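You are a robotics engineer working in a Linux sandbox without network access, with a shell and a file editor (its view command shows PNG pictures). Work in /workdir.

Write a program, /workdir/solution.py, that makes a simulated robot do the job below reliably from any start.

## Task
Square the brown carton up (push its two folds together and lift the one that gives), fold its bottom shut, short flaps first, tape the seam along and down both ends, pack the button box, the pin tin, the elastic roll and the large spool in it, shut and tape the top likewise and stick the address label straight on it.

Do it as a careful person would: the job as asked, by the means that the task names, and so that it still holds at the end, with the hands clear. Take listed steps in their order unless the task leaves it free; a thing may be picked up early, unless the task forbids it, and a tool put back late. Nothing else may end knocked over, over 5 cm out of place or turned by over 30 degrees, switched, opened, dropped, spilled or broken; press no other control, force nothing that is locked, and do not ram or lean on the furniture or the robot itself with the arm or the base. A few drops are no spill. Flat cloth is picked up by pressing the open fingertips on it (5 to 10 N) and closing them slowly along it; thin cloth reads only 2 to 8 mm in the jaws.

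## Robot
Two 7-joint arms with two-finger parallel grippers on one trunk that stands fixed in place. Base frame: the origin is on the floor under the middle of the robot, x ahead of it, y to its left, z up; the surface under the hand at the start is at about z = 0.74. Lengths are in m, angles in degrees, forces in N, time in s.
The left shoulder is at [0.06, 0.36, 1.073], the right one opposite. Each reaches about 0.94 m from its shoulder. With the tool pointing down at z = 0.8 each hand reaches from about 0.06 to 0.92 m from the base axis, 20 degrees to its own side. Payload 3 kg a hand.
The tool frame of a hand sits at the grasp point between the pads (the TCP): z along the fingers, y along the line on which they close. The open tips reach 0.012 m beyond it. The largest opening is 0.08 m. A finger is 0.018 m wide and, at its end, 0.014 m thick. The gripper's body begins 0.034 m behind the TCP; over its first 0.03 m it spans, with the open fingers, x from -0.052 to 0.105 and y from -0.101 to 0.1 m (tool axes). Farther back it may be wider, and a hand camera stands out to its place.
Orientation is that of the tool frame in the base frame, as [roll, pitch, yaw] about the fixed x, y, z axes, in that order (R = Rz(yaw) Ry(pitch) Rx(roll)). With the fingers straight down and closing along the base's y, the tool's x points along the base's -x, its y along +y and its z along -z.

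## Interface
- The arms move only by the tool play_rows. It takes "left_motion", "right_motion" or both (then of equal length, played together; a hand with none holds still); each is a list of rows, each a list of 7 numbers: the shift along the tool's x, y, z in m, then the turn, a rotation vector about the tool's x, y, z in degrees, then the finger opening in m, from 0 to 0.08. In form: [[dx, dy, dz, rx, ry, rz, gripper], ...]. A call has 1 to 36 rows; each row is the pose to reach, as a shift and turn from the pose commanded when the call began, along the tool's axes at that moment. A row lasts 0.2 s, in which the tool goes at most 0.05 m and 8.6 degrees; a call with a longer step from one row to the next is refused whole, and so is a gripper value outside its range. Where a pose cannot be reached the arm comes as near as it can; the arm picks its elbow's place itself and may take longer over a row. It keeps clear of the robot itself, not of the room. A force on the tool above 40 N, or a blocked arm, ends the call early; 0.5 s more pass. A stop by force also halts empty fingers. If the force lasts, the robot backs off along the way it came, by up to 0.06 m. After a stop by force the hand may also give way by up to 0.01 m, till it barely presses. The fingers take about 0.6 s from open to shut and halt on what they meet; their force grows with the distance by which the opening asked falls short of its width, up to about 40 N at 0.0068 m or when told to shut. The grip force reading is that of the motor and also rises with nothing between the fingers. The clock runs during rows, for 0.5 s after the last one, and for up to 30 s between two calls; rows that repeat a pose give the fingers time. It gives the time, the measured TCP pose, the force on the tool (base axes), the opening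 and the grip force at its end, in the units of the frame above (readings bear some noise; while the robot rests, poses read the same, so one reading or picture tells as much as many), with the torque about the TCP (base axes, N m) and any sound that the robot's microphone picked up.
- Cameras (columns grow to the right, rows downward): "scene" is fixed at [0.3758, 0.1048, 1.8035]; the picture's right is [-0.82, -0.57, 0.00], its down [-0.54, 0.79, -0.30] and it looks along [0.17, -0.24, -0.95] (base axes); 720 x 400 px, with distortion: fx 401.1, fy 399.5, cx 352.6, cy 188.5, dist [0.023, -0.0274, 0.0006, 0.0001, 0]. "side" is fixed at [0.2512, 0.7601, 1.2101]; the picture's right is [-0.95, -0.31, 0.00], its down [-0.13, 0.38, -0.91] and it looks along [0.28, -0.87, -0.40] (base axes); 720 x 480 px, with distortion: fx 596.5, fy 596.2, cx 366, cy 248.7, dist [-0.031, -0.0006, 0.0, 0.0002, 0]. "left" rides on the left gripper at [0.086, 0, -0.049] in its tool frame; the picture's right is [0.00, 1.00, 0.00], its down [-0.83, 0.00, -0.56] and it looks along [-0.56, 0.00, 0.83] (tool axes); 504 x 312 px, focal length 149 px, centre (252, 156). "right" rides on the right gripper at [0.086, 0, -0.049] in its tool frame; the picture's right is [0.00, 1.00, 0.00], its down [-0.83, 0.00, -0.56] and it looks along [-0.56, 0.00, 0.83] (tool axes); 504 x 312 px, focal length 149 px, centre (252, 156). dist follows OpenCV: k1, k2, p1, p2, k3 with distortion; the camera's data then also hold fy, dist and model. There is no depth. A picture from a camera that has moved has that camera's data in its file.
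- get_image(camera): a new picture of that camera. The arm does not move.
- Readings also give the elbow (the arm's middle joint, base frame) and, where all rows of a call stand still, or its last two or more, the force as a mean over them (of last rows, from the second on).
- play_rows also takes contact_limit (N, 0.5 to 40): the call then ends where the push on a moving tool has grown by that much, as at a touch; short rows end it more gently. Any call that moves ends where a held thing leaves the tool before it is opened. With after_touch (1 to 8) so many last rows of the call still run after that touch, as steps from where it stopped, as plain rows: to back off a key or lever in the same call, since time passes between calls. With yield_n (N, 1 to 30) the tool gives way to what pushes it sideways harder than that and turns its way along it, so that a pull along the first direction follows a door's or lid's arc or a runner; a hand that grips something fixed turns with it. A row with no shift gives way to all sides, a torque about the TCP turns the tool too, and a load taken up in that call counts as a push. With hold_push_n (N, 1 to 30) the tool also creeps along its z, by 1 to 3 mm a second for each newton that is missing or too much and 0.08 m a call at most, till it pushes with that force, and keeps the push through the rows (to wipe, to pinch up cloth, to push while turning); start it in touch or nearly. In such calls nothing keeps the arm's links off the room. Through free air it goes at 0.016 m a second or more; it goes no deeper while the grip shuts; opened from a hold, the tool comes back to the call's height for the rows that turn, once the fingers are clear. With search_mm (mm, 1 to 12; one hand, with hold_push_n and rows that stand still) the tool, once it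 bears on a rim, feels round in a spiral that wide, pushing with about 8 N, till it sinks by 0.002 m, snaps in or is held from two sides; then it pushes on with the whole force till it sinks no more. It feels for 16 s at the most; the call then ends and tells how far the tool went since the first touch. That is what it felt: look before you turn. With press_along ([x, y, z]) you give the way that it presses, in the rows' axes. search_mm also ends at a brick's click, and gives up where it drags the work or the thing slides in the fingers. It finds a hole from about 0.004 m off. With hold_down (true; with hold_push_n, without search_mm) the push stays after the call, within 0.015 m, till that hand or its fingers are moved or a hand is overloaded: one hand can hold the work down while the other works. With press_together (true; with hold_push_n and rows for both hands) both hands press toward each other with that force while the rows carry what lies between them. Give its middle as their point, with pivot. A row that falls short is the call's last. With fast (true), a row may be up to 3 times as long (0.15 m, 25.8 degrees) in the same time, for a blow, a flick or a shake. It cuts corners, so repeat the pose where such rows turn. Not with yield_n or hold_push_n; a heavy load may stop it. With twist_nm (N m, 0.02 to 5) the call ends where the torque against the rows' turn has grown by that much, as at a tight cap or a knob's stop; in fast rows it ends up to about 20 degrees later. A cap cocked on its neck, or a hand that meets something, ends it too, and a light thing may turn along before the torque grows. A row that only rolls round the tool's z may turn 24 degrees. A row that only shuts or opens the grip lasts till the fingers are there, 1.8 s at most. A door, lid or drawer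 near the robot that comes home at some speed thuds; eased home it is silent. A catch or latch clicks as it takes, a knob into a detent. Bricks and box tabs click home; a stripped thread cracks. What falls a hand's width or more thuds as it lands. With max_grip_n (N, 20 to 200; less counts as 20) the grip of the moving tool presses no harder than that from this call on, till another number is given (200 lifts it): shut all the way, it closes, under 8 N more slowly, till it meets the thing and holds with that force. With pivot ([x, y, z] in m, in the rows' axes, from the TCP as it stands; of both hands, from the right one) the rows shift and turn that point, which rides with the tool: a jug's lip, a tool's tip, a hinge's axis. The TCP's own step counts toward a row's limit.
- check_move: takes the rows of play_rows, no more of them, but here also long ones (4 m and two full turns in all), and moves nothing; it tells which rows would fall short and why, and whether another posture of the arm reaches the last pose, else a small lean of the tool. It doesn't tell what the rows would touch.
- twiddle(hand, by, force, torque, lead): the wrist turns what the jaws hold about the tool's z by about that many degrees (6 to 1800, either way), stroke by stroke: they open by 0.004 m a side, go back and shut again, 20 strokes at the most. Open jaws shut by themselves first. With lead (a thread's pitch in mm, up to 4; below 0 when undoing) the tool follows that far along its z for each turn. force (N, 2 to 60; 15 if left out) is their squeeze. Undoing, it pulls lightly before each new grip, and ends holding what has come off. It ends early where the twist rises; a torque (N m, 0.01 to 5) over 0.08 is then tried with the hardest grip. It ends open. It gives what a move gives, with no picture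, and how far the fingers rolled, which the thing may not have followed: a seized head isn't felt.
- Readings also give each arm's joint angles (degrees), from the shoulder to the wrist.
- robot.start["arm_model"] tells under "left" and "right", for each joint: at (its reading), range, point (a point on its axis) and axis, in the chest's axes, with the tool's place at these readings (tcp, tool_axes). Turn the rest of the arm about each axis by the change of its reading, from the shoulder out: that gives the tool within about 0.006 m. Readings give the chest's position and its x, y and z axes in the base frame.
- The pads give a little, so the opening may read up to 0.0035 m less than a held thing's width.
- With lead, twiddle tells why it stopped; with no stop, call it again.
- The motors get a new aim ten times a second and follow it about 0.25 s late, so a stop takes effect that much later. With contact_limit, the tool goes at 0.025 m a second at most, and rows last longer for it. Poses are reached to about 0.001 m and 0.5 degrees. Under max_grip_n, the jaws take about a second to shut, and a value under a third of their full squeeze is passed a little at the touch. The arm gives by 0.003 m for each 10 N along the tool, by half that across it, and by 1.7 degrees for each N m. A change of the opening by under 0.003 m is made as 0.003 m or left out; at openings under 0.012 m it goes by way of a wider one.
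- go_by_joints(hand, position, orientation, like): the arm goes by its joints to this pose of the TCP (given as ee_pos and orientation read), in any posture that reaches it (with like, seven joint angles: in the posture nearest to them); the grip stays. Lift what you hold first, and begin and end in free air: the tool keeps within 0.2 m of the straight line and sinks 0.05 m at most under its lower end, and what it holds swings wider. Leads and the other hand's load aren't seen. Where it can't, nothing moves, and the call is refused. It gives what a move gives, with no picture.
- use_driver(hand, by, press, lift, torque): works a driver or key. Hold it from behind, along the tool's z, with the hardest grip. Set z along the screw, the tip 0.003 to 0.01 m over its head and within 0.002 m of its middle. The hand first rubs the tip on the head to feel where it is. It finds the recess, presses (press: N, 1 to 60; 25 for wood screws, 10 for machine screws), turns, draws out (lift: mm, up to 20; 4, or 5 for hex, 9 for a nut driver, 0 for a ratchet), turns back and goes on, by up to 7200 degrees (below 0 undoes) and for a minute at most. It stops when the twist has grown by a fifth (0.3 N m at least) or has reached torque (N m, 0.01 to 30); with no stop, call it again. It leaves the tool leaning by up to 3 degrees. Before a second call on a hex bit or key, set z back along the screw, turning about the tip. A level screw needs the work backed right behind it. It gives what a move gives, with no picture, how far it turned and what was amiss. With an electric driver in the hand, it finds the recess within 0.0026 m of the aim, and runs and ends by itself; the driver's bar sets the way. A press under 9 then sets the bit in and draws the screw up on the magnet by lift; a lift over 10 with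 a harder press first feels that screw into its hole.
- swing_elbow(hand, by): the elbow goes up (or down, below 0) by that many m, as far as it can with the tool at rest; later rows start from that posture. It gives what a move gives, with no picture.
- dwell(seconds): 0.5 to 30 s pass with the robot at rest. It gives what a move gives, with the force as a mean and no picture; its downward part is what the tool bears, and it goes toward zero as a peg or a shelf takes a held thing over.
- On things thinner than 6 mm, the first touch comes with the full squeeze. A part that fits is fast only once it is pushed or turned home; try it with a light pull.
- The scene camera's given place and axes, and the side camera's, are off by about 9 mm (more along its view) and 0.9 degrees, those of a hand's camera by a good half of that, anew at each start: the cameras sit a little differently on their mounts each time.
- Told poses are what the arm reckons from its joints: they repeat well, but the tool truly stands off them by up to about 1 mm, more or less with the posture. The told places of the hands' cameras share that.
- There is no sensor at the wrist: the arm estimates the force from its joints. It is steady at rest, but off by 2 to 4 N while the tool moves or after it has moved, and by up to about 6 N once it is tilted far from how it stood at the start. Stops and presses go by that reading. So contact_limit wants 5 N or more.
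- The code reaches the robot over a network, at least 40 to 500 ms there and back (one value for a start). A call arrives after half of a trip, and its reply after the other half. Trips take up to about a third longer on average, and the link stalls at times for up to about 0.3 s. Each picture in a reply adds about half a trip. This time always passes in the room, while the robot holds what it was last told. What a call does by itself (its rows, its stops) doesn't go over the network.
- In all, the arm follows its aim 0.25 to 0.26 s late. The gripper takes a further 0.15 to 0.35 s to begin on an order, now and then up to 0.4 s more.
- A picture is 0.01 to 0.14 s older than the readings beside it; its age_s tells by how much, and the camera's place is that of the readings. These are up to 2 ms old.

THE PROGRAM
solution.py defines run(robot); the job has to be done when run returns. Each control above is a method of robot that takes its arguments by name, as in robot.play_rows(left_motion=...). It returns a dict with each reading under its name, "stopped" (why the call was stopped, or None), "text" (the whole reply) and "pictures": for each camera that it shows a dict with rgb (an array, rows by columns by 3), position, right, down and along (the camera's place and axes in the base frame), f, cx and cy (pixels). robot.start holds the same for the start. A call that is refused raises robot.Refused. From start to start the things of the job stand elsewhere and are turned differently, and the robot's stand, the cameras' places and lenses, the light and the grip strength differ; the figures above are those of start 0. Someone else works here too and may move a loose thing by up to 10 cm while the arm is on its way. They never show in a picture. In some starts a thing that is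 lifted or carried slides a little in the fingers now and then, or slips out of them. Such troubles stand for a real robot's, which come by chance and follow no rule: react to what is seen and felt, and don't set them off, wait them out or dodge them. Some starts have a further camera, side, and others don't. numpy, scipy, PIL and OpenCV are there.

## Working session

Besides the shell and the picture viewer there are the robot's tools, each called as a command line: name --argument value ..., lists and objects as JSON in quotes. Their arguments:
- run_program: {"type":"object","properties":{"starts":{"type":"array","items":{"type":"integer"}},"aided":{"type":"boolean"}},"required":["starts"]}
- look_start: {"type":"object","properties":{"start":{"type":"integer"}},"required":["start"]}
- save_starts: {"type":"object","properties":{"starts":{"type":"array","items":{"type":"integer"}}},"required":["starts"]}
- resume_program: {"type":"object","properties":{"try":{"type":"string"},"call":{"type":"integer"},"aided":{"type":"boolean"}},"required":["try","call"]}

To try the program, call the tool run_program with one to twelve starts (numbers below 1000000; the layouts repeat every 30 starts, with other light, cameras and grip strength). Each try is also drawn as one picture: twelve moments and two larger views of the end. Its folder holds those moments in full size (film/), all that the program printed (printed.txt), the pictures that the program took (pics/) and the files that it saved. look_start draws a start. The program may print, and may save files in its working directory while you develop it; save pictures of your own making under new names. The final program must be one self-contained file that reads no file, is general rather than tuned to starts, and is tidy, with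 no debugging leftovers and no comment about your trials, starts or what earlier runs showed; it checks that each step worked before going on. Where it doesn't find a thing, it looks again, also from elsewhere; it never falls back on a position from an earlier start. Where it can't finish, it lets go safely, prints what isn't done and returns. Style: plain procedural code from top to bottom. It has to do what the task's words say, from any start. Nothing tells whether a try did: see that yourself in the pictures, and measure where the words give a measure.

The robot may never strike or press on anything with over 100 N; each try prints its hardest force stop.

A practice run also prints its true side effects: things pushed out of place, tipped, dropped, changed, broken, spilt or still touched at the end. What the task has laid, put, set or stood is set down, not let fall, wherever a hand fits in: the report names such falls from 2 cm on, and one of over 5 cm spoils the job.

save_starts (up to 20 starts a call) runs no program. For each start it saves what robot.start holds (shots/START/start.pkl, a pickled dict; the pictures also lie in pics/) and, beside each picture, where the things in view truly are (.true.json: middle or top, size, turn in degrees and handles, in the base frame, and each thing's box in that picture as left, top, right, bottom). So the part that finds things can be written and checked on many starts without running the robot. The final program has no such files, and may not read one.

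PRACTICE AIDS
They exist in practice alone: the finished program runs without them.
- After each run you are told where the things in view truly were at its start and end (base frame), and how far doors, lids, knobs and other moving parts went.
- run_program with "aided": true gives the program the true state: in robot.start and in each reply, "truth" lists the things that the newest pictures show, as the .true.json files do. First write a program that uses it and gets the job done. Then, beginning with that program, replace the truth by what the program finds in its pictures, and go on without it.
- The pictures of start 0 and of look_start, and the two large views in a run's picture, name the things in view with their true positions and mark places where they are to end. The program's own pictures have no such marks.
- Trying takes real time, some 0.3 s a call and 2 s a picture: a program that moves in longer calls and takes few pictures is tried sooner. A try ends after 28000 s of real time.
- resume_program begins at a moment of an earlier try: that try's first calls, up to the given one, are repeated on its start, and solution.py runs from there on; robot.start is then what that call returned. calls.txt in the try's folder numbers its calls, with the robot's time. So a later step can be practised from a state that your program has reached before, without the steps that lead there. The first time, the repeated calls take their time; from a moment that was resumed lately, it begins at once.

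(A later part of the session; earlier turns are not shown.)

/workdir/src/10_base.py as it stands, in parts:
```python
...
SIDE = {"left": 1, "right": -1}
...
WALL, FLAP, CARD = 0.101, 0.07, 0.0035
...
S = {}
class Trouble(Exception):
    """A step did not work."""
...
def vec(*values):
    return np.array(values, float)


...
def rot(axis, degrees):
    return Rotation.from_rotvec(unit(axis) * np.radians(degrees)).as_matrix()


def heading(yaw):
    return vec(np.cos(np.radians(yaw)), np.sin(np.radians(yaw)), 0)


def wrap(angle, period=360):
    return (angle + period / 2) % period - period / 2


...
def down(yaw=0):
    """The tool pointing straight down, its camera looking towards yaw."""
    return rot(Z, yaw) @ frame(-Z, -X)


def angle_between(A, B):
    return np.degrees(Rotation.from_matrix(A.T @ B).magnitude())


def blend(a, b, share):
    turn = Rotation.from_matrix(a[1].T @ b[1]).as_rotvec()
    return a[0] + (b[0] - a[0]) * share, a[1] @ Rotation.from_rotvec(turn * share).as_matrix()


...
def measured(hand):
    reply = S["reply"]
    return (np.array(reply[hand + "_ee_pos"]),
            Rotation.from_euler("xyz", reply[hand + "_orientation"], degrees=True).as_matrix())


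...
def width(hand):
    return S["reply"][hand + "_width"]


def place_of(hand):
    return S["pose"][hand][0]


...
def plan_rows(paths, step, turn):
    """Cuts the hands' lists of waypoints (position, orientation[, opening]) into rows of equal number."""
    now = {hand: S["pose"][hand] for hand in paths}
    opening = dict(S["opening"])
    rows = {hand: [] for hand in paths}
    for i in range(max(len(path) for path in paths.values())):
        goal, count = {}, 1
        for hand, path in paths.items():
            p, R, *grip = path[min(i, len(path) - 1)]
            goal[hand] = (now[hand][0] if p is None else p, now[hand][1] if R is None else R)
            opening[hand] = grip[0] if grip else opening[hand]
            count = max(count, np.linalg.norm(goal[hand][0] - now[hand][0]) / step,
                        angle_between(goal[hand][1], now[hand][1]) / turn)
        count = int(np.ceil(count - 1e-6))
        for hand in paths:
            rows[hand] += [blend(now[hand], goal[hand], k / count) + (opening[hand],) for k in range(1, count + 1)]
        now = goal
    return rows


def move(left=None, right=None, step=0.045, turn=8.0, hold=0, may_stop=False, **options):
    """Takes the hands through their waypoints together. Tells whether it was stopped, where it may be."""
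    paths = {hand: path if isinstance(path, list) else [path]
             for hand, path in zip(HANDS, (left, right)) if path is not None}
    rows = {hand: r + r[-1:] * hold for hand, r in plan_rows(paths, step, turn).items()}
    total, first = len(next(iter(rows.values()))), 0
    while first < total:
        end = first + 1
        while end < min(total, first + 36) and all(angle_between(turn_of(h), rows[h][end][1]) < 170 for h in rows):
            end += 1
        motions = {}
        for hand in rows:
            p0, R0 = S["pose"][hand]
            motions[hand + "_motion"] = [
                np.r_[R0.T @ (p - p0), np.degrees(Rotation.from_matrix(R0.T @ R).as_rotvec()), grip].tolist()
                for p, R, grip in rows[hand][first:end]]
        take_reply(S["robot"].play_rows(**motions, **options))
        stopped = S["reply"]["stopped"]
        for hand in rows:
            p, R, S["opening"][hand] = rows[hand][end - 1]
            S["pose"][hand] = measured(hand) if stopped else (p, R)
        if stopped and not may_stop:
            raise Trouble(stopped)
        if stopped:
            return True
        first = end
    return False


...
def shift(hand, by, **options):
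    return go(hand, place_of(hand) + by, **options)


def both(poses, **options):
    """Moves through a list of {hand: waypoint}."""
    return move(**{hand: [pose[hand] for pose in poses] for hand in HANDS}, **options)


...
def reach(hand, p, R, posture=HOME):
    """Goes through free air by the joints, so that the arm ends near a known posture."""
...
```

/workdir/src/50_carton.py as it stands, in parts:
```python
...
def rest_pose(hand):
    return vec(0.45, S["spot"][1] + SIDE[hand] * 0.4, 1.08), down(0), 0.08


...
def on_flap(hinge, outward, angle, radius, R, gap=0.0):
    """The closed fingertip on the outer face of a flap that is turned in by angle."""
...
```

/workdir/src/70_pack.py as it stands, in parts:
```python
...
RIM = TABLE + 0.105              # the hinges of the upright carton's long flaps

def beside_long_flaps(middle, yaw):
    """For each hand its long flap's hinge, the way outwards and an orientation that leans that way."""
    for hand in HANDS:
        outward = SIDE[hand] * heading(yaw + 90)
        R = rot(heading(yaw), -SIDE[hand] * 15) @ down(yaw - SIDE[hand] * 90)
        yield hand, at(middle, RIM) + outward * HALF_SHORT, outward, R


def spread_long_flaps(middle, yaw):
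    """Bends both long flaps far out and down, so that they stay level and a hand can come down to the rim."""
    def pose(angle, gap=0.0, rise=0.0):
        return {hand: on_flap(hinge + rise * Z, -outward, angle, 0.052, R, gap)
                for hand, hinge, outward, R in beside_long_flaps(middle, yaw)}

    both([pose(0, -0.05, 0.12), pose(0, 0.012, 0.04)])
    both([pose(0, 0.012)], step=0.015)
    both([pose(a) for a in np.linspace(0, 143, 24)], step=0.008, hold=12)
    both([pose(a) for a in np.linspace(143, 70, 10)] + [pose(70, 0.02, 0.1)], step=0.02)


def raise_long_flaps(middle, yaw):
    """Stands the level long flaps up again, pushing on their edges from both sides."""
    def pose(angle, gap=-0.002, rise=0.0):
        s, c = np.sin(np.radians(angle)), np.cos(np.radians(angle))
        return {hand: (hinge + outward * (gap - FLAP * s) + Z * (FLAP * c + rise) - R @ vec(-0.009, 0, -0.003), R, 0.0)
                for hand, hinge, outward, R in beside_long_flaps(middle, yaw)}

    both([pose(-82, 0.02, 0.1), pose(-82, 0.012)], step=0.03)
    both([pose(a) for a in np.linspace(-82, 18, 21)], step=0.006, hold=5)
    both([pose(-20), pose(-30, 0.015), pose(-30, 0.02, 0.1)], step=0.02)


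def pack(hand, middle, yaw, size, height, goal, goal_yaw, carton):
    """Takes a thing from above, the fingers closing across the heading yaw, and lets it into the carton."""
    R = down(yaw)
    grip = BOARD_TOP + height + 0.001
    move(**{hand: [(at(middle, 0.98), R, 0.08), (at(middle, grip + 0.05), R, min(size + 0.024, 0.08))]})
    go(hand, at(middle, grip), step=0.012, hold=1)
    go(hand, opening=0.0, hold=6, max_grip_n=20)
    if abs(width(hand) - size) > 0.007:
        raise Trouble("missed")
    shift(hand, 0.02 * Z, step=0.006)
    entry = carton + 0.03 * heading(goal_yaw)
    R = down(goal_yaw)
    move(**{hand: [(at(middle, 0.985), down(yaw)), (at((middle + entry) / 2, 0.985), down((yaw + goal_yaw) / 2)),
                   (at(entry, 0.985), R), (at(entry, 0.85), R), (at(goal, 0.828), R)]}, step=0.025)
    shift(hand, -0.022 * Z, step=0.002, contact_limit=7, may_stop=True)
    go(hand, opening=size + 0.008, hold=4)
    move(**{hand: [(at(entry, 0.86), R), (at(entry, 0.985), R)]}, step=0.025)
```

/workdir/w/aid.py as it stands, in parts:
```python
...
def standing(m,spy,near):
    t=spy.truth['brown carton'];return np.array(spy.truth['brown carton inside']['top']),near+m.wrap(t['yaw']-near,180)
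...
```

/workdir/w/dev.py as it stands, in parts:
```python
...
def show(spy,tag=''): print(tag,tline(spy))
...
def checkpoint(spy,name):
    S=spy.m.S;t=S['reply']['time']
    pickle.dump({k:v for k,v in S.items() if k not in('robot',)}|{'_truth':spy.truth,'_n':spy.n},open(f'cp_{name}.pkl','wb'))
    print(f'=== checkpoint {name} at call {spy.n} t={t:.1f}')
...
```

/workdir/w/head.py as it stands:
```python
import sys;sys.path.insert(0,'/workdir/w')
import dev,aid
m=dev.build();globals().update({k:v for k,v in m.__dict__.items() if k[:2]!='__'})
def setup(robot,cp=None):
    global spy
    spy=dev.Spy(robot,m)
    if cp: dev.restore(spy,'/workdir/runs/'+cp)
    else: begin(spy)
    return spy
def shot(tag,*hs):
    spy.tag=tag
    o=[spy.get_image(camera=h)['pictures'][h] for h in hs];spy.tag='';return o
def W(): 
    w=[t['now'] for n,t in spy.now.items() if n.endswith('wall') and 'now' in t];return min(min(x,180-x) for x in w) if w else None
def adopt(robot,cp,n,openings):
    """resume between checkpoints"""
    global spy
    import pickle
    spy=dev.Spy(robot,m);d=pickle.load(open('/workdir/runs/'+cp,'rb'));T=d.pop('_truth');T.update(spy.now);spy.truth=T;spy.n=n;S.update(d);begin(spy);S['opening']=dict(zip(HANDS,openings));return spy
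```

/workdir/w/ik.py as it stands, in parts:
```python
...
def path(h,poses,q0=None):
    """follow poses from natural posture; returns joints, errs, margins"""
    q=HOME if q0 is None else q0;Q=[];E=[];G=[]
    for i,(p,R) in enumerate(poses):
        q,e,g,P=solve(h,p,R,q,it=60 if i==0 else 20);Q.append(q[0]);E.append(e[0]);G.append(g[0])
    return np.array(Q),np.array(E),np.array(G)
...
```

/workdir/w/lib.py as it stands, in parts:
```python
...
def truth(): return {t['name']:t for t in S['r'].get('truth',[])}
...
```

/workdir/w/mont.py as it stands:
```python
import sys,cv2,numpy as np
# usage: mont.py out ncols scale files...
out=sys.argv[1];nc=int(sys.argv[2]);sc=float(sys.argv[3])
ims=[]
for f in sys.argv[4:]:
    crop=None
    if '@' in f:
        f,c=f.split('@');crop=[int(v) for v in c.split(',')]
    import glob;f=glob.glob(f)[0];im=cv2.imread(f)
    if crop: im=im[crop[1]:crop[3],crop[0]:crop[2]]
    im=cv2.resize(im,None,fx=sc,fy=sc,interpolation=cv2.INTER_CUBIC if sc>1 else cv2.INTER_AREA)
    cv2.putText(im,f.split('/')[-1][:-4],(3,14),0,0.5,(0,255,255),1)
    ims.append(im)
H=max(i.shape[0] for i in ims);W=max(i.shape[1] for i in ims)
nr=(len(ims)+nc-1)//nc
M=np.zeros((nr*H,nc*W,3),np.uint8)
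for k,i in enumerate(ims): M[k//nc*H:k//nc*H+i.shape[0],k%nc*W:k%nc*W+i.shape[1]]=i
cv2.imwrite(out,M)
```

```bash
cd /workdir; python3 - <<'E'
s=open('src/70_pack.py').read()
i=s.index('def pack(')
s=s[:i]+'''def pack(middle, yaw, size, top, height, goal, goal_yaw, carton):
    """Takes a thing from above, the fingers closing across the heading yaw, and lets it into the carton."""
    R, grip = down(yaw), top + 0.002
    carry = RIM + 0.035 + height
    move(left=[(at(middle, carry), R, 0.08), (at(middle, grip + 0.05), R, min(size + 0.024, 0.08))])
    go("left", at(middle, grip), step=0.012, hold=1)
    go("left", opening=0.0, hold=6, max_grip_n=20)
    if abs(width("left") - size) > 0.007:
        raise Trouble("missed")
    shift("left", 0.02 * Z, step=0.006)
    entry = carton + 0.03 * heading(goal_yaw)
    beside = entry + 0.2 * Y
    R = down(goal_yaw)
    move(left=[(at(middle, carry), down(yaw)), (at((middle + beside) / 2, carry), down((yaw + goal_yaw) / 2)),
               (at(beside, carry), R), (at(entry, carry), R), (at(entry, 0.85), R), (at(goal, 0.828), R)], step=0.025)
    shift("left", -0.022 * Z, step=0.002, contact_limit=7, may_stop=True)
    go("left", opening=size + 0.008, hold=4)
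    move(left=[(at(entry, 0.86), R), (at(entry, 0.885), R), (at(beside, 0.9), R)], step=0.025)
'''
open('src/70_pack.py','w').write(s)
E
cat > solution.py <<'E'
import sys;sys.path.insert(0,'/workdir/w')
from head import *
def run(robot):
    spy=setup(robot,'061_start0/cp_box.pkl')
    c,yaw=aid.standing(m,spy,0);print(c,yaw);u=heading(yaw);v=heading(yaw+90)
    go('left',vec(0.5,0.1,1.0),down(0),0.08)
    for n,py,size,h,off,gy in(('pin tin',None,0.044,0.02,0.042*u+0.025*v,0),('elastic roll',-190,0.054,0.024,-0.042*u-0.02*v,-180),('large spool',-190,0.04,0.056,-0.03*u+0.03*v,-180)):
        for k in range(2):
            t=spy.truth[n];c,yaw=aid.standing(m,spy,0);print(n,t)
            sz=size if t['tilt']<20 else h
            try:
                pack(np.array(t['centre']),wrap(t['yaw'],180) if py is None else py,sz,t['foot_top_z'][1],t['foot_top_z'][1]-t['foot_top_z'][0],c+off,yaw+gy,c);break
            except Trouble as e:
                print(e);go('left',at(place_of('left'),1.0),None,0.08);go('left',vec(0.42,0.0,1.05),down(0));shot('slip','left')
        print(n,spy.truth[n]['centre'],spy.truth[n]['tilt']);dev.checkpoint(spy,n.split()[1])
    go('left',at(place_of('left'),1.0),down(-90));go('left',at(c,1.05)-0.08*X,down(0),0.08);shot('packed','left')
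    c,yaw=aid.standing(m,spy,0);raise_long_flaps(c,yaw);dev.show(spy);dev.checkpoint(spy,'raised')
E
```

```text
(no output)
```

resume_program --try "061_start0" --call 132 --aided true

```text
start 0: the program ran to its end; ended at 487 s after 41 calls; force stops 0; side effects: button box was let fall 3 cm into its place; pin tin was let fall 3 cm into its place; picture: runs/062_start0/film.png
truly, at the start (base frame, m): brown carton middle [0.58, -0.15, 0.742], turned -90.0 degrees; button box middle [0.453, 0.183, 0.76], turned -11.0 degrees; brown carton inside top [0.535, -0.15, 0.813], turned -90.0 degrees; pin tin middle [0.554, 0.158, 0.758], turned -19.0 degrees; elastic roll middle [0.474, 0.268, 0.76], turned -14.0 degrees; large spool middle [0.575, 0.244, 0.776], turned -14.0 degrees; address label middle [0.719, 0.07, 0.815], turned -90.0 degrees; notions board middle [0.514, 0.213, 0.744], turned -14.0 degrees; grey cardigan middle [0.745, 0.309, 0.768], its own corners (two of the hem, then the upper outer ends) [[0.753, 0.383, 0.743], [0.815, 0.23, 0.743], [0.744, 0.255, 0.745], [0.688, 0.311, 0.742]], the middle of its top edge [0.802, 0.337, 0.742], 16% lying open; brown carton back top flap middle [0.666, -0.29, 0.751], turned to 0.0 degrees (shut 90.0, open 0.0); brown carton back wall middle [0.58, -0.29, 0.751], turned to 178.0 degrees (shut 90.0, open 0.0); brown carton back bottom flap middle [0.494, -0.29, 0.751], turned to 0.0 degrees (shut 90.0, open 0.0); label feeder middle [0.745, 0.07, 0.777], turned -90.0 degrees; brown carton front top flap middle [0.666, -0.15, 0.742], turned to 0.0 degrees (shut 90.0, open 0.0); brown carton left top flap middle [0.662, -0.12, 0.748], turned to 0.0 degrees (shut 90.0, open 0.0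); brown carton left wall middle [0.58, -0.12, 0.748], turned to 2.0 degrees (shut 90.0, open 0.0)
truly, at the end (base frame, m): brown carton middle [0.515, -0.111, 0.792], turned -4.0 degrees; button box middle [0.551, -0.205, 0.759], turned -3.0 degrees; brown carton inside top [0.511, -0.183, 0.748], turned -4.0 degrees; pin tin middle [0.558, -0.161, 0.769], turned -3.0 degrees; elastic roll middle [0.474, 0.268, 0.76], turned -14.0 degrees; large spool middle [0.575, 0.244, 0.776], turned -14.0 degrees; address label middle [0.719, 0.07, 0.815], turned -90.0 degrees; brown carton back top flap middle [0.507, -0.287, 0.858], turned to -65.9 degrees (shut 90.0, open 0.0); brown carton back wall middle [0.509, -0.255, 0.793], turned to 91.3 degrees (shut 90.0, open 0.0); brown carton right top flap middle [0.614, -0.19, 0.875], turned to -0.0 degrees (shut 90.0, open 0.0); brown carton left top flap middle [0.41, -0.176, 0.875], turned to 0.1 degrees (shut 90.0, open 0.0); brown carton right wall middle [0.614, -0.19, 0.793], turned to 88.7 degrees (shut 90.0, open 0.0); brown carton left wall middle [0.41, -0.176, 0.793], turned to 88.7 degrees (shut 90.0, open 0.0); brown carton back bottom flap middle [0.511, -0.219, 0.742], turned to 89.9 degrees (shut 90.0, open 0.0); red tape gun middle [0.61, -0.52, 0.769], turned 10.0 degrees; brown carton right bottom flap middle [0.578, -0.188, 0.746], turned to 89.8 degrees (shut 90.0, open 0.0)
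truly, parts that move: brown carton back top flap turns from 90 (shut) to 0 (open) degrees: 0 at the start, -136.2 to 0.7 on the way, -65.9 at the end; brown carton back wall turns from 90 (shut) to 0 (open) degrees: 178 at the start, 91.3 to 178 on the way, 91.3 at the end; brown carton back bottom flap turns from 90 (shut) to 0 (open) degrees: 0 at the start, 0 to 90 on the way, 89.9 at the end; brown carton front top flap turns from 90 (shut) to 0 (open) degrees: 0 at the start, -140.2 to 0.9 on the way, -80.3 at the end; brown carton left top flap turns from 90 (shut) to 0 (open) degrees: 0 at the start, 0 to 0.1 on the way, 0.1 at the end; brown carton left wall turns from 90 (shut) to 0 (open) degrees: 2 at the start, 2 to 88.7 on the way, 88.7 at the end; brown carton right top flap turns from 90 (shut) to 0 (open) degrees: -0 at the start, -0 to -0 on the way, -0 at the end; brown carton right wall turns from 90 (shut) to 0 (open) degrees: 88.7 at the start, 88.7 to 88.7 on the way, 88.7 at the end
[ 0.508 -0.235  0.748] -2.0
pin tin {'name': 'pin tin', 'centre': [0.554, 0.158, 0.758], 'size': [0.06, 0.044, 0.02], 'yaw': -19.0, 'tilt': 0, 'foot_top_z': [0.748, 0.768]}
pin tin [0.554, -0.207, 0.769] 39
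=== checkpoint tin at call 141 t=383.0
elastic roll {'name': 'elastic roll', 'centre': [0.474, 0.268, 0.76], 'size': [0.054, 0.054, 0.024], 'yaw': -14.0, 'tilt': 0, 'foot_top_z': [0.748, 0.772]}
missed
elastic roll {'name': 'elastic roll', 'centre': [0.474, 0.268, 0.76], 'size': [0.054, 0.054, 0.024], 'yaw': -14.0, 'tilt': 0, 'foot_top_z': [0.748, 0.772]}
missed
elastic roll [0.474, 0.268, 0.76] 0
=== checkpoint roll at call 154 t=422.6
large spool {'name': 'large spool', 'centre': [0.575, 0.244, 0.776], 'size': [0.04, 0.04, 0.056], 'yaw': -14.0, 'tilt': 0, 'foot_top_z': [0.748, 0.804]}
missed
large spool {'name': 'large spool', 'centre': [0.575, 0.244, 0.776], 'size': [0.04, 0.04, 0.056], 'yaw': -14.0, 'tilt': 0, 'foot_top_z': [0.748, 0.804]}
missed
large spool [0.575, 0.244, 0.776] 0
=== checkpoint spool at call 166 t=460.7
 C[0.515,-0.111,0.792] -4/90 Bb=90 Bl=90 Br=90 Tb=-66 Wb=91 Wl=89 Wr=89
=== checkpoint raised at call 173 t=486.5
```

```bash
cd /workdir; cat runs/062_start0/log.txt | cut -c1-330 | head -24; tail -8 runs/062_start0/log.txt | cut -c1-300
```

```text
#133 t=361 run:6 L[0.498 0.099 1.002] F[0 0 2] w79.9 j[ 42 -2 -12 131 0 50 31] e1.39  C[0.51,-0.163,0.792] -2/90 Bf=90 Tb=-78 Tf=-80
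#134 t=363 pack:517 L[0.553 0.158 0.822] F[-2 0 2] w70.0 j[ 37 23 -14 130 11 28 -4] e1.33  C[0.51,-0.163,0.792] -2/90 Bf=90 Br=90 Tb=-78 Tf=-80 Wr=89
#135 t=365 pack:518 L[0.552 0.158 0.772] F[0 0 2] w67.0 j[ 34 30 -10 129 14 23 -6] e1.31  C[0.51,-0.163,0.792] -2/90 Bf=90 Br=90 Tb=-78 Tf=-80 Wr=89
#136 t=368 pack:519 L[0.552 0.158 0.772] F[0 0 2] w43.5 j[ 34 30 -10 129 14 23 -6] e1.31  C[0.51,-0.163,0.792] -2/90 Bf=90 Br=90 Tb=-78 Tf=-80 Wr=89
#137 t=369 pack:522 L[0.552 0.158 0.792] F[-1 1 0] w43.5 j[ 35 27 -12 129 12 25 -5] e1.32  C[0.51,-0.163,0.792] -2/90 Bf=90 Br=90 Tb=-78 Tf=-80 Wr=89
#138 t=375 pack:526 L[ 0.55 -0.212 0.828] F[-1 -1 2] w43.5 j[55 55 -8 71 7 55 44] e1.19  C[0.51,-0.163,0.792] -2/90 Bb=90 Bf=90 Bl=90 Br=90 Tb=-78 Tf=-80 Wb=91 Wr=89
#139 t=378 pack:528 L[ 0.55 -0.211 0.81 ] F[-1 0 3] w43.5 j[54 56 -7 70 7 54 44] e1.18 !! stopped in row 11 (left hand): the force on the tool changed by as much as was asked; the commanded pose now lies on the row's line, as far along as the tool got C[0.51,-0.162,0.792] -2/90 Bb=90 Bf=90 Bl=90 Br=90 Tb=-78 Tf=-89 Wb=91 Wr=89
#140 t=380 pack:529 L[ 0.55 -0.212 0.811] F[-1 -1 4] w52.4 j[55 56 -7 70 7 54 44] e1.18  C[0.51,-0.158,0.792] -2/90 Bb=90 Bf=90 Bl=90 Br=90 Tb=-78 Tf=-88 Wb=91 Wr=89
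#141 t=383 pack:530 L[ 0.538 -0.036 0.9 ] F[-1 -1 1] w52.4 j[ 48 25 -9 111 6 44 33] e1.32  C[0.51,-0.158,0.792] -2/90 Bf=90 Bl=90 Br=90 Tf=-80 Wl=89 Wr=89
#142 t=388 pack:517 L[0.481 0.243 0.904] F[-1 1 2] w79.9 j[105 99 -97 142 90 102 119] e1.03 !! left hand out of reach, approached as far as the arm can: row 21 (row 21: joint 2, 7 at its end (1 is at the shoulder); short by 0.011 m and 7.0 degrees) C[0.51,-0.158,0.792] -2/90 Tb=-78 Tf=-80 Wb=91
#143 t=389 pack:517 L[0.48 0.245 0.904] F[-1 0 1] w79.9 j[105 98 -97 142 90 102 118] e1.04 !! left hand out of reach, approached as far as the arm can: row 1 (row 1: joint 2, 7 at its end (1 is at the shoulder); short by 0.012 m and 8.0 degrees) C[0.51,-0.158,0.792] -2/90 Tb=-78 Tf=-80 Wb=91
#144 t=391 pack:518 L[0.48 0.243 0.854] F[0 0 1] w79.9 j[106 82 -87 142 88 82 119] e1.11  C[0.51,-0.158,0.792] -2/90 Tb=-78 Tf=-80 Wb=91
#145 t=396 pack:519 L[0.48 0.243 0.854] F[0 1 1] w0.0 j[106 82 -87 142 88 82 119] e1.11  C[0.51,-0.158,0.792] -2/90 Tb=-78 Tf=-80 Wb=91
#146 t=398 run:14 L[0.48 0.246 1.08 ] F[0 0 0] w79.9 j[ 100 85 -119 132 66 107 119] e1.14  C[0.51,-0.158,0.792] -2/90 Tb=-78 Tf=-80 Wb=91
#147 t=403 run:14 L[ 0.36 -0. 1.131] F[-1 2 0] w79.9 j[ 137 66 -117 122 55 98 -8] e1.24  C[0.51,-0.158,0.792] -2/90 Tb=-78 Tf=-80 Wb=91 Wl=89
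#149 t=409 pack:517 L[0.48 0.246 0.904] F[-2 1 2] w79.9 j[105 95 -97 142 88 98 119] e1.06  C[0.51,-0.158,0.792] -2/90 Tb=-78 Tf=-80 Wb=91
#150 t=411 pack:518 L[0.48 0.244 0.854] F[0 0 2] w79.9 j[106 82 -87 142 88 82 119] e1.11  C[0.51,-0.158,0.792] -2/90 Tb=-78 Tf=-80 Wb=91
#151 t=416 pack:519 L[0.48 0.244 0.854] F[0 0 2] w0.0 j[106 82 -87 142 88 82 119] e1.11  C[0.51,-0.158,0.792] -2/90 Tb=-78 Tf=-80 Wb=91
#152 t=418 run:14 L[0.481 0.246 1.08 ] F[-1 0 0] w79.9 j[ 100 84 -118 131 66 107 119] e1.15  C[0.51,-0.158,0.792] -2/90 Tb=-78 Tf=-80 Wb=91
#153 t=423 run:14 L[ 0.36 -0. 1.131] F[-1 1 1] w79.9 j[ 137 66 -118 122 55 98 -8] e1.24  C[0.51,-0.158,0.792] -2/90 Tb=-78 Tf=-80 Wb=91 Wl=89
#155 t=428 pack:517 L[0.564 0.189 1.02 ] F[-1 0 1] w79.9 j[ 88 98 -114 118 86 115 118] e1.06 !! left hand out of reach, approached as far as the arm can: row 22 (row 22: joint 2, 7 at its end (1 is at the shoulder); short by 0.012 m and 7.0 degrees) C[0.51,-0.158,0.792] -2/90 Tb=-78 Tf=-80 Wb=91
#156 t=430 pack:518 L[0.563 0.19 0.97 ] F[-1 0 3] w64.9 j[ 91 99 -107 122 88 110 119] e1.05  C[0.51,-0.158,0.792] -2/90 Tb=-78 Tf=-80 Wb=91
#157 t=435 pack:519 L[0.563 0.19 0.97 ] F[-1 0 3] w0.0 j[ 91 99 -107 122 88 110 119] e1.05  C[0.51,-0.158,0.792] -2/90 Tb=-78 Tf=-80 Wb=91
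#158 t=436 run:14 L[0.564 0.19 1.165] F[-1 -1 1] w79.9 j[ 79 87 -127 104 77 125 119] e1.14  C[0.51,-0.158,0.792] -2/90 Tb=-78 Tf=-80 Wb=91
#164 t=456 run:14 L[0.565 0.189 1.164] F[-2 -1 1] w79.9 j[ 79 87 -127 104 77 125 119] e1.14  C[0.51,-0.158,0.792] -2/90 Tb=-78 Tf=-80 Wb=91
#165 t=461 run:14 L[0.331 0.02 1.216] F[0 1 2] w79.9 j[ 132 72 -129 115 54 115 -19] e1.22  C[0.51,-0.158,0.792] -2/90 Tb=-78 Tf=-80 Wb=91
#167 t=464 run:16 L[0.331 0.019 1.165] F[0 0 2] w79.9 j[ 147 60 -124 124 47 97 -101] e1.27  C[0.51,-0.158,0.792] -2/90 Tb=-78 Tf=-80 Wb=91
#168 t=467 run:16 L[ 0.254 -0.198 1.217] F[0 1 0] w79.9 j[ 129 67 -115 85 67 115 12] e1.23  C[0.51,-0.158,0.792] -2/90 Tb=-78 Wb=91
#170 t=471 raise_long_flaps:508 L[ 0.392 -0.08 1.015] F[ 0 -1 2] w0.0 j[ 129 61 -99 122 75 86 -108] e1.24 R[ 0.501 -0.391 0.85 ] F[-1 0 1] w0.0 j[ 20 10 -25 145 38 32 -126] e1.37  C[0.51,-0.158,0.792] -2/90 Bb=90 Bl=90 Tb=-78 Wb=91 Wl=89 Wr=89
#171 t=479 raise_long_flaps:509 L[ 0.358 -0.156 1.076] F[1 1 2] w0.0 j[ 130 60 -100 110 74 90 -96] e1.24 R[ 0.505 -0.307 0.909] F[1 1 2] w0.0 j[ 25 -1 -21 147 26 35 -106] e1.39  C[0.515,-0.111,0.792] -4/90 Bb=90 Bf=90 Bl=90 Br=90 Tb=-66 Wb=91 Wl=89 Wr=89
#172 t=484 raise_long_flaps:509 L[ 0.35 -0.176 1.072] F[1 1 1] w0.0 j[130 60 -99 108 74 90 -94] e1.24 R[ 0.505 -0.287 0.906] F[2 2 1] w0.0 j[ 94 -16 -91 148 -3 30 -83] e1.38  C[0.515,-0.111,0.792] -4/90 Bb=90 Bf=90 Bl=90 Br=90 Tb=-66 Wb=91 Wl=89 Wr=89
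#173 t=486 raise_long_flaps:510 L[ 0.382 -0.104 1.166] F[1 1 0] w0.0 j[ 129 55 -110 106 66 98 -98] e1.28 R[ 0.502 -0.365 1. ] F[1 0 0] w0.0 j[ 60 -27 -64 144 -12 50 -82] e1.37  C[0.515,-0.111,0.792] -4/90 Bb=90 Bl=90 Br=90 Tb=-66 Wb=91 Wl=89 Wr=89
```

View /workdir/runs/062_start0/film.png

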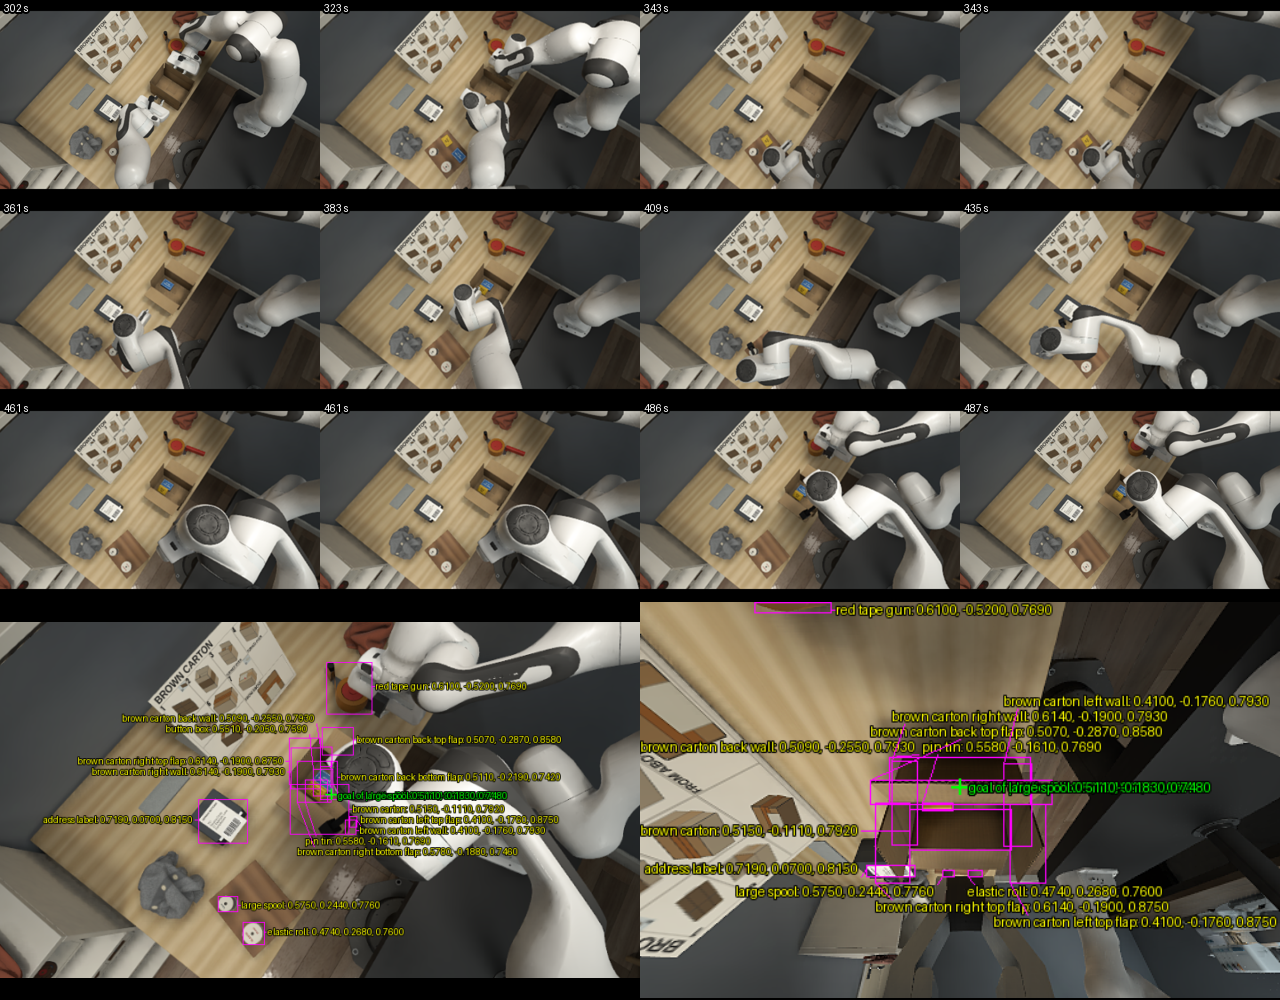

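```bash
cd /workdir; python3 - <<'E'
s=open('src/10_base.py').read()
s=s.replace('''def blend(a, b, share):
    turn = Rotation.from_matrix(a[1].T @ b[1]).as_rotvec()
    return a[0] + (b[0] - a[0]) * share, a[1] @ Rotation.from_rotvec(turn * share).as_matrix()
''','''def yaw_of(direction):
    return np.degrees(np.arctan2(direction[1], direction[0]))


def wrist_turn(hand, A, B):
    """The turn about the upright from A to B that stays within the wrist's range; 0 unless both point down."""
    if max(A[2, 2], B[2, 2]) > -0.8:
        return 0.0
    middle = -65 * SIDE[hand]
    return wrap(yaw_of(-B[:, 0]) - middle) - wrap(yaw_of(-A[:, 0]) - middle)


def blend(hand, a, b, share):
    spin = wrist_turn(hand, a[1], b[1])
    rest = Rotation.from_matrix(a[1].T @ rot(Z, -spin) @ b[1]).as_rotvec()
    return a[0] + (b[0] - a[0]) * share, rot(Z, spin * share) @ a[1] @ Rotation.from_rotvec(rest * share).as_matrix()
''')
s=s.replace('''            count = max(count, np.linalg.norm(goal[hand][0] - now[hand][0]) / step,
                        angle_between(goal[hand][1], now[hand][1]) / turn)
''','''            A, B = now[hand][1], goal[hand][1]
            spin = wrist_turn(hand, A, B)
            count = max(count, np.linalg.norm(goal[hand][0] - now[hand][0]) / step,
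                        (abs(spin) + angle_between(rot(Z, spin) @ A, B)) / turn)
''')
s=s.replace('''            rows[hand] += [blend(now[hand], goal[hand], k / count) + (opening[hand],) for k in range(1, count + 1)]''','''            rows[hand] += [blend(hand, now[hand], goal[hand], k / count) + (opening[hand],)
                           for k in range(1, count + 1)]''')
s=s.replace('''        stopped = S["reply"]["stopped"]
        for hand in rows:''','''        stopped = S["reply"]["stopped"]
        if not stopped and "out of reach" in S["reply"]["text"]:
            if any(np.linalg.norm(measured(hand)[0] - rows[hand][end - 1][0]) > 0.006 for hand in rows):
                stopped = "a pose is out of reach"
        for hand in rows:''')
open('src/10_base.py','w').write(s)
s=open('src/70_pack.py').read()
s=s.replace("np.linspace(0, 143, 24)], step=0.008, hold=12)","np.linspace(0, 156, 24)], step=0.008, hold=15)").replace("np.linspace(143, 70, 10)","np.linspace(156, 80, 10)").replace("pose(70, 0.02, 0.1)","pose(80, 0.02, 0.1)")
s=s.replace("""    both([pose(-82, 0.02, 0.1), pose(-82, 0.012)], step=0.03)
    both([pose(a) for a in np.linspace(-82, 18, 21)], step=0.006, hold=5)
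    both([pose(-20), pose(-30, 0.015), pose(-30, 0.02, 0.1)], step=0.02)""","""    both([pose(-90, 0.02, 0.1), pose(-90, 0.012)], step=0.03)
    both([pose(a) for a in np.linspace(-90, 40, 24)], step=0.007, hold=10)
    both([pose(10), pose(-20), pose(-30, 0.015), pose(-30, 0.02, 0.1)], step=0.02)""")
open('src/70_pack.py','w').write(s)
E
python3 - <<'E'
import sys;sys.path.insert(0,'/workdir/w')
from head import *
for a in (120,143,156,165):
    for hand,hinge,o,R in beside_long_flaps(vec(.5,0,0),0):
        print(a,on_flap(hinge,-o,a,0.052,R)[0])
for a in (-90,-45,0,20,40):
    s,c=np.sin(np.radians(a)),np.cos(np.radians(a))
    for hand,hinge,o,R in beside_long_flaps(vec(.5,0,0),0):
        print(a,hinge + o * (-.002 - FLAP * s) + Z * (FLAP * c) - R @ vec(-0.009, 0, -0.003),R[:,2],R[:,0])
E
```

```text
120 [0.5    0.1222 0.8341]
120 [ 0.5    -0.1222  0.8341]
143 [0.5    0.1122 0.8194]
143 [ 0.5    -0.1122  0.8194]
156 [0.5    0.1042 0.8126]
156 [ 0.5    -0.1042  0.8126]
165 [0.5    0.0978 0.8088]
165 [ 0.5    -0.0978  0.8088]
-90 [0.5    0.1479 0.8398] [ 0.     -0.2588 -0.9659] [-0.      0.9659 -0.2588]
-90 [ 0.5    -0.1479  0.8398] [ 0.      0.2588 -0.9659] [-0.     -0.9659 -0.2588]
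-45 [0.5    0.1274 0.8893] [ 0.     -0.2588 -0.9659] [-0.      0.9659 -0.2588]
-45 [ 0.5    -0.1274  0.8893] [ 0.      0.2588 -0.9659] [-0.     -0.9659 -0.2588]
0 [0.5    0.0779 0.9098] [ 0.     -0.2588 -0.9659] [-0.      0.9659 -0.2588]
0 [ 0.5    -0.0779  0.9098] [ 0.      0.2588 -0.9659] [-0.     -0.9659 -0.2588]
20 [0.5    0.054  0.9056] [ 0.     -0.2588 -0.9659] [-0.      0.9659 -0.2588]
20 [ 0.5    -0.054   0.9056] [ 0.      0.2588 -0.9659] [-0.     -0.9659 -0.2588]
40 [0.5    0.0329 0.8934] [ 0.     -0.2588 -0.9659] [-0.      0.9659 -0.2588]
40 [ 0.5    -0.0329  0.8934] [ 0.      0.2588 -0.9659] [-0.     -0.9659 -0.2588]
```

```bash
cd /workdir; python3 - <<'E'
s=open('src/70_pack.py').read()
s=s.replace('def beside_long_flaps(middle, yaw):','def beside_long_flaps(middle, yaw, lean):').replace('-SIDE[hand] * 15)','-SIDE[hand] * lean)')
s=s.replace('''0.052, R, gap)
                for hand, hinge, outward, R in beside_long_flaps(middle, yaw)}''','''0.052, R, gap)
                for hand, hinge, outward, R in beside_long_flaps(middle, yaw, 15)}''')
s=s.replace('''-0.003), R, 0.0)
                for hand, hinge, outward, R in beside_long_flaps(middle, yaw)}''','''-0.003), R, 0.0)
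                for hand, hinge, outward, R in beside_long_flaps(middle, yaw, np.interp(angle, (-90, -30), (32, 45)))}''')
s=s.replace("def pose(angle, gap=-0.002, rise=0.0):","def pose(angle, gap=0.0, rise=0.0):")
s=s.replace("pose(-90, 0.02, 0.1), pose(-90, 0.012)], step=0.03)","pose(-100, 0.025, 0.1), pose(-100, 0.02)], step=0.03)").replace("np.linspace(-90, 40, 24)","np.linspace(-100, 40, 24)")
open('src/70_pack.py','w').write(s)
E
cat > solution.py <<'E'
import sys;sys.path.insert(0,'/workdir/w')
from head import *
def run(robot):
    spy=setup(robot,'060_start0/cp_flip3.pkl')
    reach('left',*rest_pose('left')[:2]);reach('right',*rest_pose('right')[:2])
    c,yaw=aid.standing(m,spy,0);print(c,yaw)
    spread_long_flaps(c,yaw);dev.show(spy);dev.checkpoint(spy,'spread')
    reach('right',*rest_pose('right')[:2])
    for n,py,size,h,off,gy in(('button box',None,0.048,0.024,(0.044,-0.028),0),('pin tin',None,0.044,0.02,(0.044,0.029),0),('elastic roll',-180,0.054,0.024,(-0.044,-0.024),-180),('large spool',-180,0.04,0.056,(-0.03,0.031),-180)):
        for k in range(2):
            t=spy.truth[n];c,yaw=aid.standing(m,spy,0);u=heading(yaw);v=heading(yaw+90);print(n,c,yaw)
            sz=size if t['tilt']<20 else h
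            try:
                pack(np.array(t['centre']),wrap(t['yaw'],180) if py is None else py,sz,t['foot_top_z'][1],t['foot_top_z'][1]-t['foot_top_z'][0],c+off[0]*u+off[1]*v,yaw+gy,c);break
            except Trouble as e:
                print(e);go('left',at(place_of('left'),1.0),None,0.08);go('left',vec(0.42,0.0,1.05),down(0));shot('slip','left')
        print(n,spy.truth[n]['centre'],spy.truth[n]['tilt']);dev.checkpoint(spy,n.split()[1])
    go('left',at(place_of('left'),1.0),down(-90));go('left',at(c,1.05)-0.08*X,down(0),0.08);shot('packed','left')
    c,yaw=aid.standing(m,spy,0);raise_long_flaps(c,yaw);dev.show(spy);dev.checkpoint(spy,'raised')
E
```

```text
(no output)
```

resume_program --try "060_start0" --call 114 --aided true

```text
start 0: the program crashed; ended at 452 s after 47 calls; force stops 1, the hardest at 42 N; side effects: np carton back is still touched; button box was let fall 3 cm into its place; pin tin was let fall 3 cm into its place; picture: runs/063_start0/film.png
truly, at the start (base frame, m): brown carton middle [0.58, -0.15, 0.742], turned -90.0 degrees; button box middle [0.453, 0.183, 0.76], turned -11.0 degrees; brown carton inside top [0.535, -0.15, 0.813], turned -90.0 degrees; pin tin middle [0.554, 0.158, 0.758], turned -19.0 degrees; elastic roll middle [0.474, 0.268, 0.76], turned -14.0 degrees; large spool middle [0.575, 0.244, 0.776], turned -14.0 degrees; address label middle [0.719, 0.07, 0.815], turned -90.0 degrees; notions board middle [0.514, 0.213, 0.744], turned -14.0 degrees; grey cardigan middle [0.745, 0.309, 0.768], its own corners (two of the hem, then the upper outer ends) [[0.753, 0.383, 0.743], [0.815, 0.23, 0.743], [0.744, 0.255, 0.745], [0.688, 0.311, 0.742]], the middle of its top edge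 [0.802, 0.337, 0.742], 16% lying open; brown carton back top flap middle [0.666, -0.29, 0.751], turned to 0.0 degrees (shut 90.0, open 0.0); brown carton back wall middle [0.58, -0.29, 0.751], turned to 178.0 degrees (shut 90.0, open 0.0); brown carton back bottom flap middle [0.494, -0.29, 0.751], turned to 0.0 degrees (shut 90.0, open 0.0); label feeder middle [0.745, 0.07, 0.777], turned -90.0 degrees; brown carton front top flap middle [0.666, -0.15, 0.742], turned to 0.0 degrees (shut 90.0, open 0.0); brown carton left top flap middle [0.662, -0.12, 0.748], turned to 0.0 degrees (shut 90.0, open 0.0); brown carton left wall middle [0.58, -0.12, 0.748], turned to 2.0 degrees (shut 90.0, open 0.0)
truly, at the end (base frame, m): brown carton middle [0.517, -0.177, 0.781], turned 0.0 degrees; button box middle [0.563, -0.252, 0.797], turned 0.0 degrees; brown carton inside top [0.517, -0.261, 0.789], turned 0.0 degrees; pin tin middle [0.569, -0.217, 0.768], turned 0.0 degrees; elastic roll middle [0.462, -0.219, 0.772], turned -15.0 degrees; large spool middle [0.512, -0.206, 0.778], turned -22.0 degrees; address label middle [0.719, 0.07, 0.815], turned -90.0 degrees; brown carton back top flap middle [0.52, -0.28, 0.938], turned to -71.1 degrees (shut 90.0, open 0.0); brown carton back wall middle [0.52, -0.291, 0.868], turned to 91.3 degrees (shut 90.0, open 0.0); brown carton front top flap middle [0.518, -0.128, 0.853], turned to 8.0 degrees (shut 90.0, open 0.0); brown carton left top flap middle [0.417, -0.183, 0.89], turned to 0.1 degrees (shut 90.0, open 0.0); brown carton back bottom flap middle [0.52, -0.293, 0.806], turned to 89.9 degrees (shut 90.0, open 0.0); brown carton right top flap middle [0.621, -0.184, 0.89], turned to -0.0 degrees (shut 90.0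, open 0.0); brown carton left wall middle [0.417, -0.233, 0.825], turned to 88.7 degrees (shut 90.0, open 0.0); brown carton left bottom flap middle [0.452, -0.261, 0.787], turned to 89.8 degrees (shut 90.0, open 0.0); brown carton right wall middle [0.621, -0.234, 0.825], turned to 88.7 degrees (shut 90.0, open 0.0)
truly, parts that move: brown carton back top flap turns from 90 (shut) to 0 (open) degrees: 0 at the start, -154.8 to 0.7 on the way, -71.1 at the end; brown carton back wall turns from 90 (shut) to 0 (open) degrees: 178 at the start, 91.3 to 178 on the way, 91.3 at the end; brown carton back bottom flap turns from 90 (shut) to 0 (open) degrees: 0 at the start, 0 to 90 on the way, 89.9 at the end; brown carton front top flap turns from 90 (shut) to 0 (open) degrees: 0 at the start, -149.1 to 32.4 on the way, 8 at the end; brown carton left top flap turns from 90 (shut) to 0 (open) degrees: 0 at the start, 0 to 0.1 on the way, 0.1 at the end; brown carton left wall turns from 90 (shut) to 0 (open) degrees: 2 at the start, 2 to 88.7 on the way, 88.7 at the end; brown carton right top flap turns from 90 (shut) to 0 (open) degrees: -0 at the start, -0 to -0 on the way, -0 at the end; brown carton right wall turns from 90 (shut) to 0 (open) degrees: 88.7 at the start, 88.7 to 88.7 on the way, 88.7 at the end
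[ 0.509 -0.23   0.748] -1.0
 C[0.51,-0.159,0.792] -1/90 Bb=90 Bf=90 Tb=-90 Tf=-87 Wb=91 Wl=89 Wr=89
=== checkpoint spread at call 121 t=328.3
button box [ 0.508 -0.231  0.748] -1.0
button box [0.553, -0.26, 0.759] 0
=== checkpoint box at call 130 t=355.8
pin tin [ 0.51  -0.242  0.748] -2.0
pin tin [0.556, -0.206, 0.768] 37
=== checkpoint tin at call 138 t=379.0
elastic roll [ 0.512 -0.233  0.748] -1.0
elastic roll [0.468, -0.262, 0.759] 0
=== checkpoint roll at call 147 t=405.8
large spool [ 0.51  -0.239  0.748] 1.0
large spool [0.485, -0.204, 0.774] 9
=== checkpoint spool at call 155 t=430.1
Traceback (most recent call last):
  File "solution.py", line 19, in run
    c,yaw=aid.standing(m,spy,0);raise_long_flaps(c,yaw);dev.show(spy);dev.checkpoint(spy,'raised')
                                ~~~~~~~~~~~~~~~~^^^^^^^
  File "main", line 528, in raise_long_flaps
  File "main", line 193, in both
  File "main", line 176, in move
m.Trouble: stopped in row 11 (right hand): the force on the tool passed its limit at 42 N (the readings are from after the stop); the commanded pose is now the measured one
```

```bash
cd /workdir; cat runs/063_start0/log.txt | cut -c1-330 | sed -n '11,26p'; tail -4 runs/063_start0/log.txt | cut -c1-400; ls runs/063_start0 runs/063_start0/film; python3 w/mont.py w/a.png 2 1.2 runs/063_start0/p*packed.png runs/063_start0/film/11*
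```

```text
#125 t=340 pack:538 L[0.453 0.184 0.774] F[-1 0 2] w46.6 j[ 26 20 -2 148 3 11 11] e1.34  C[0.51,-0.159,0.792] -1/90 Bf=90 Bl=90 Tb=-90 Tf=-87 Wl=89
#126 t=341 pack:541 L[0.452 0.183 0.794] F[-2 0 0] w46.6 j[ 27 16 -2 149 3 14 11] e1.35  C[0.51,-0.159,0.792] -1/90 Bf=90 Bl=90 Tb=-90 Tf=-87 Wl=89
#127 t=347 pack:545 L[ 0.552 -0.259 0.828] F[0 1 2] w46.6 j[49 65 4 51 -4 64 52] e1.13  C[0.51,-0.161,0.792] -1/90 Bb=90 Bf=90 Bl=90 Br=90 Tb=-90 Tf=-86 Wb=91 Wr=89
#128 t=350 pack:547 L[ 0.552 -0.259 0.81 ] F[0 0 3] w46.6 j[49 67 4 50 -4 63 52] e1.12 !! stopped in row 11 (left hand): the force on the tool changed by as much as was asked; the commanded pose now lies on the row's line, as far along as the tool got C[0.513,-0.165,0.792] -3/90 Bb=90 Bf=90 Bl=90 Br=90 Tb=-90 Tf=-86 Wb=91 Wr=89
#129 t=352 pack:548 L[ 0.552 -0.259 0.811] F[0 0 4] w56.4 j[50 68 4 50 -4 63 52] e1.12  C[0.513,-0.171,0.792] -2/90 Bb=90 Bf=90 Bl=90 Br=90 Tb=-90 Tf=-86 Wb=91 Wr=89
#130 t=356 pack:549 L[ 0.538 -0.032 0.901] F[-1 -1 1] w56.4 j[ 36 24 3 112 -2 44 40] e1.33  C[0.513,-0.17,0.792] -2/90 Bf=90 Bl=90 Br=90 Tf=-86 Wl=89 Wr=89
#131 t=358 pack:536 L[0.554 0.158 0.822] F[0 0 1] w69.7 j[ 21 23 1 130 -2 27 4] e1.33  C[0.513,-0.17,0.792] -2/90 Bf=90 Tb=-90 Tf=-86 Wr=89
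#132 t=360 pack:537 L[0.554 0.158 0.772] F[-1 1 3] w69.7 j[ 21 30 1 129 -2 22 5] e1.31  C[0.513,-0.17,0.792] -2/90 Bf=90 Br=90 Tb=-90 Tf=-86
#133 t=363 pack:538 L[0.554 0.158 0.772] F[-1 1 2] w43.5 j[ 21 30 1 129 -2 22 5] e1.31  C[0.513,-0.17,0.792] -2/90 Bf=90 Br=90 Tb=-90 Tf=-86
#134 t=364 pack:541 L[0.554 0.158 0.792] F[0 1 0] w43.5 j[ 21 27 1 129 -2 24 5] e1.32  C[0.513,-0.17,0.792] -2/90 Bf=90 Br=90 Tb=-90 Tf=-86
#135 t=371 pack:545 L[ 0.554 -0.214 0.829] F[-2 0 0] w43.5 j[46 56 6 69 -6 56 50] e1.18  C[0.513,-0.169,0.792] -2/90 Bb=90 Bf=90 Bl=90 Br=90 Tb=-90 Tf=-86 Wb=91 Wr=89
#136 t=374 pack:547 L[ 0.554 -0.214 0.81 ] F[-1 0 3] w43.5 j[46 58 5 68 -6 55 50] e1.17 !! stopped in row 11 (left hand): the force on the tool changed by as much as was asked; the commanded pose now lies on the row's line, as far along as the tool got C[0.513,-0.164,0.792] -1/90 Bb=90 Bf=90 Bl=90 Br=90 Tb=-89 Tf=-89 Wb=91 Wr=89
#137 t=376 pack:548 L[ 0.554 -0.215 0.811] F[-2 -1 4] w52.4 j[46 58 6 68 -6 55 50] e1.17  C[0.513,-0.161,0.792] -1/90 Bb=90 Bf=90 Bl=90 Br=90 Tb=-89 Tf=-88 Wb=91 Wr=89
#138 t=379 pack:549 L[ 0.54 -0.044 0.899] F[ 0 -1 2] w52.4 j[ 35 26 6 110 -3 44 40] e1.32  C[0.513,-0.161,0.792] -1/90 Bf=90 Bl=90 Br=90 Tf=-87 Wl=89 Wr=89
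#139 t=384 pack:536 L[0.479 0.241 0.901] F[-1 0 1] w79.9 j[ 1 -1 15 149 2 32 -150] e1.39  C[0.513,-0.161,0.792] -1/90 Tb=-89 Tf=-87 Wb=91
#140 t=385 pack:536 L[0.473 0.267 0.821] F[-2 0 3] w79.9 j[ 0 11 11 151 -5 18 -164] e1.37  C[0.513,-0.161,0.792] -1/90 Tb=-89 Tf=-87 Wb=91
#157 t=436 run:18 L[ 0.431 -0.237 1.05 ] F[-1 1 1] w79.9 j[47 30 14 81 -7 70 62] e1.31  C[0.509,-0.156,0.792] -1/90 Bb=90 Bl=90 Tb=-89 Tf=-87 Wb=91 Wl=89 Wr=89
#159 t=441 raise_long_flaps:527 L[ 0.51 -0.061 0.823] F[-1 0 2] w0.0 j[ -3 41 44 125 12 6 -74] e1.27 R[ 0.504 -0.394 0.825] F[1 2 2] w0.0 j[ 26 21 -38 138 61 52 -150] e1.35  C[0.509,-0.156,0.792] -1/90 Bb=90 Bf=90 Bl=90 Br=90 Tb=-89 Tf=-87 Wb=91 Wl=89
#160 t=450 raise_long_flaps:528 L[ 0.508 -0.151 0.906] F[0 2 4] w0.0 j[ -6 46 56 118 14 5 -73] e1.26 R[ 0.505 -0.304 0.906] F[0 1 2] w0.0 j[ 29 7 -35 142 61 58 -141] e1.38  C[0.516,-0.186,0.784] 0/59 Bb=90 Bl=90 Br=90 Tb=-65 Tf=32 Wb=91 Wl=89
#161 t=452 raise_long_flaps:528 L[ 0.508 -0.184 0.897] F[0 0 2] w0.0 j[ 1 48 52 113 13 5 -71] e1.25 R[ 0.509 -0.277 0.911] F[2 2 2] w3.7 j[ 30 6 -33 142 64 58 -141] e1.38 !! stopped in row 11 (right hand): the force on the tool passed its limit at 42 N (the readings are from after the stop); the commanded pose is now the measured one C[0.517,-0.177,0.781] 0/52 Bb=90 Bl=90 Tb=-71 Tf=8 Wb=91 Wl=89 W
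runs/063_start0:
calls.txt
cp_box.pkl
cp_roll.pkl
cp_spool.pkl
cp_spread.pkl
cp_tin.pkl
film
film.png
log.txt
p158_l_packed.pkl
p158_l_packed.png
pics
printed.txt
solution.py

runs/063_start0/film:
00_302s.png
01_323s.png
02_323s.png
03_341s.png
04_360s.png
05_379s.png
06_379s.png
07_401s.png
08_425s.png
09_450s.png
10_450s.png
11_452s.png
```

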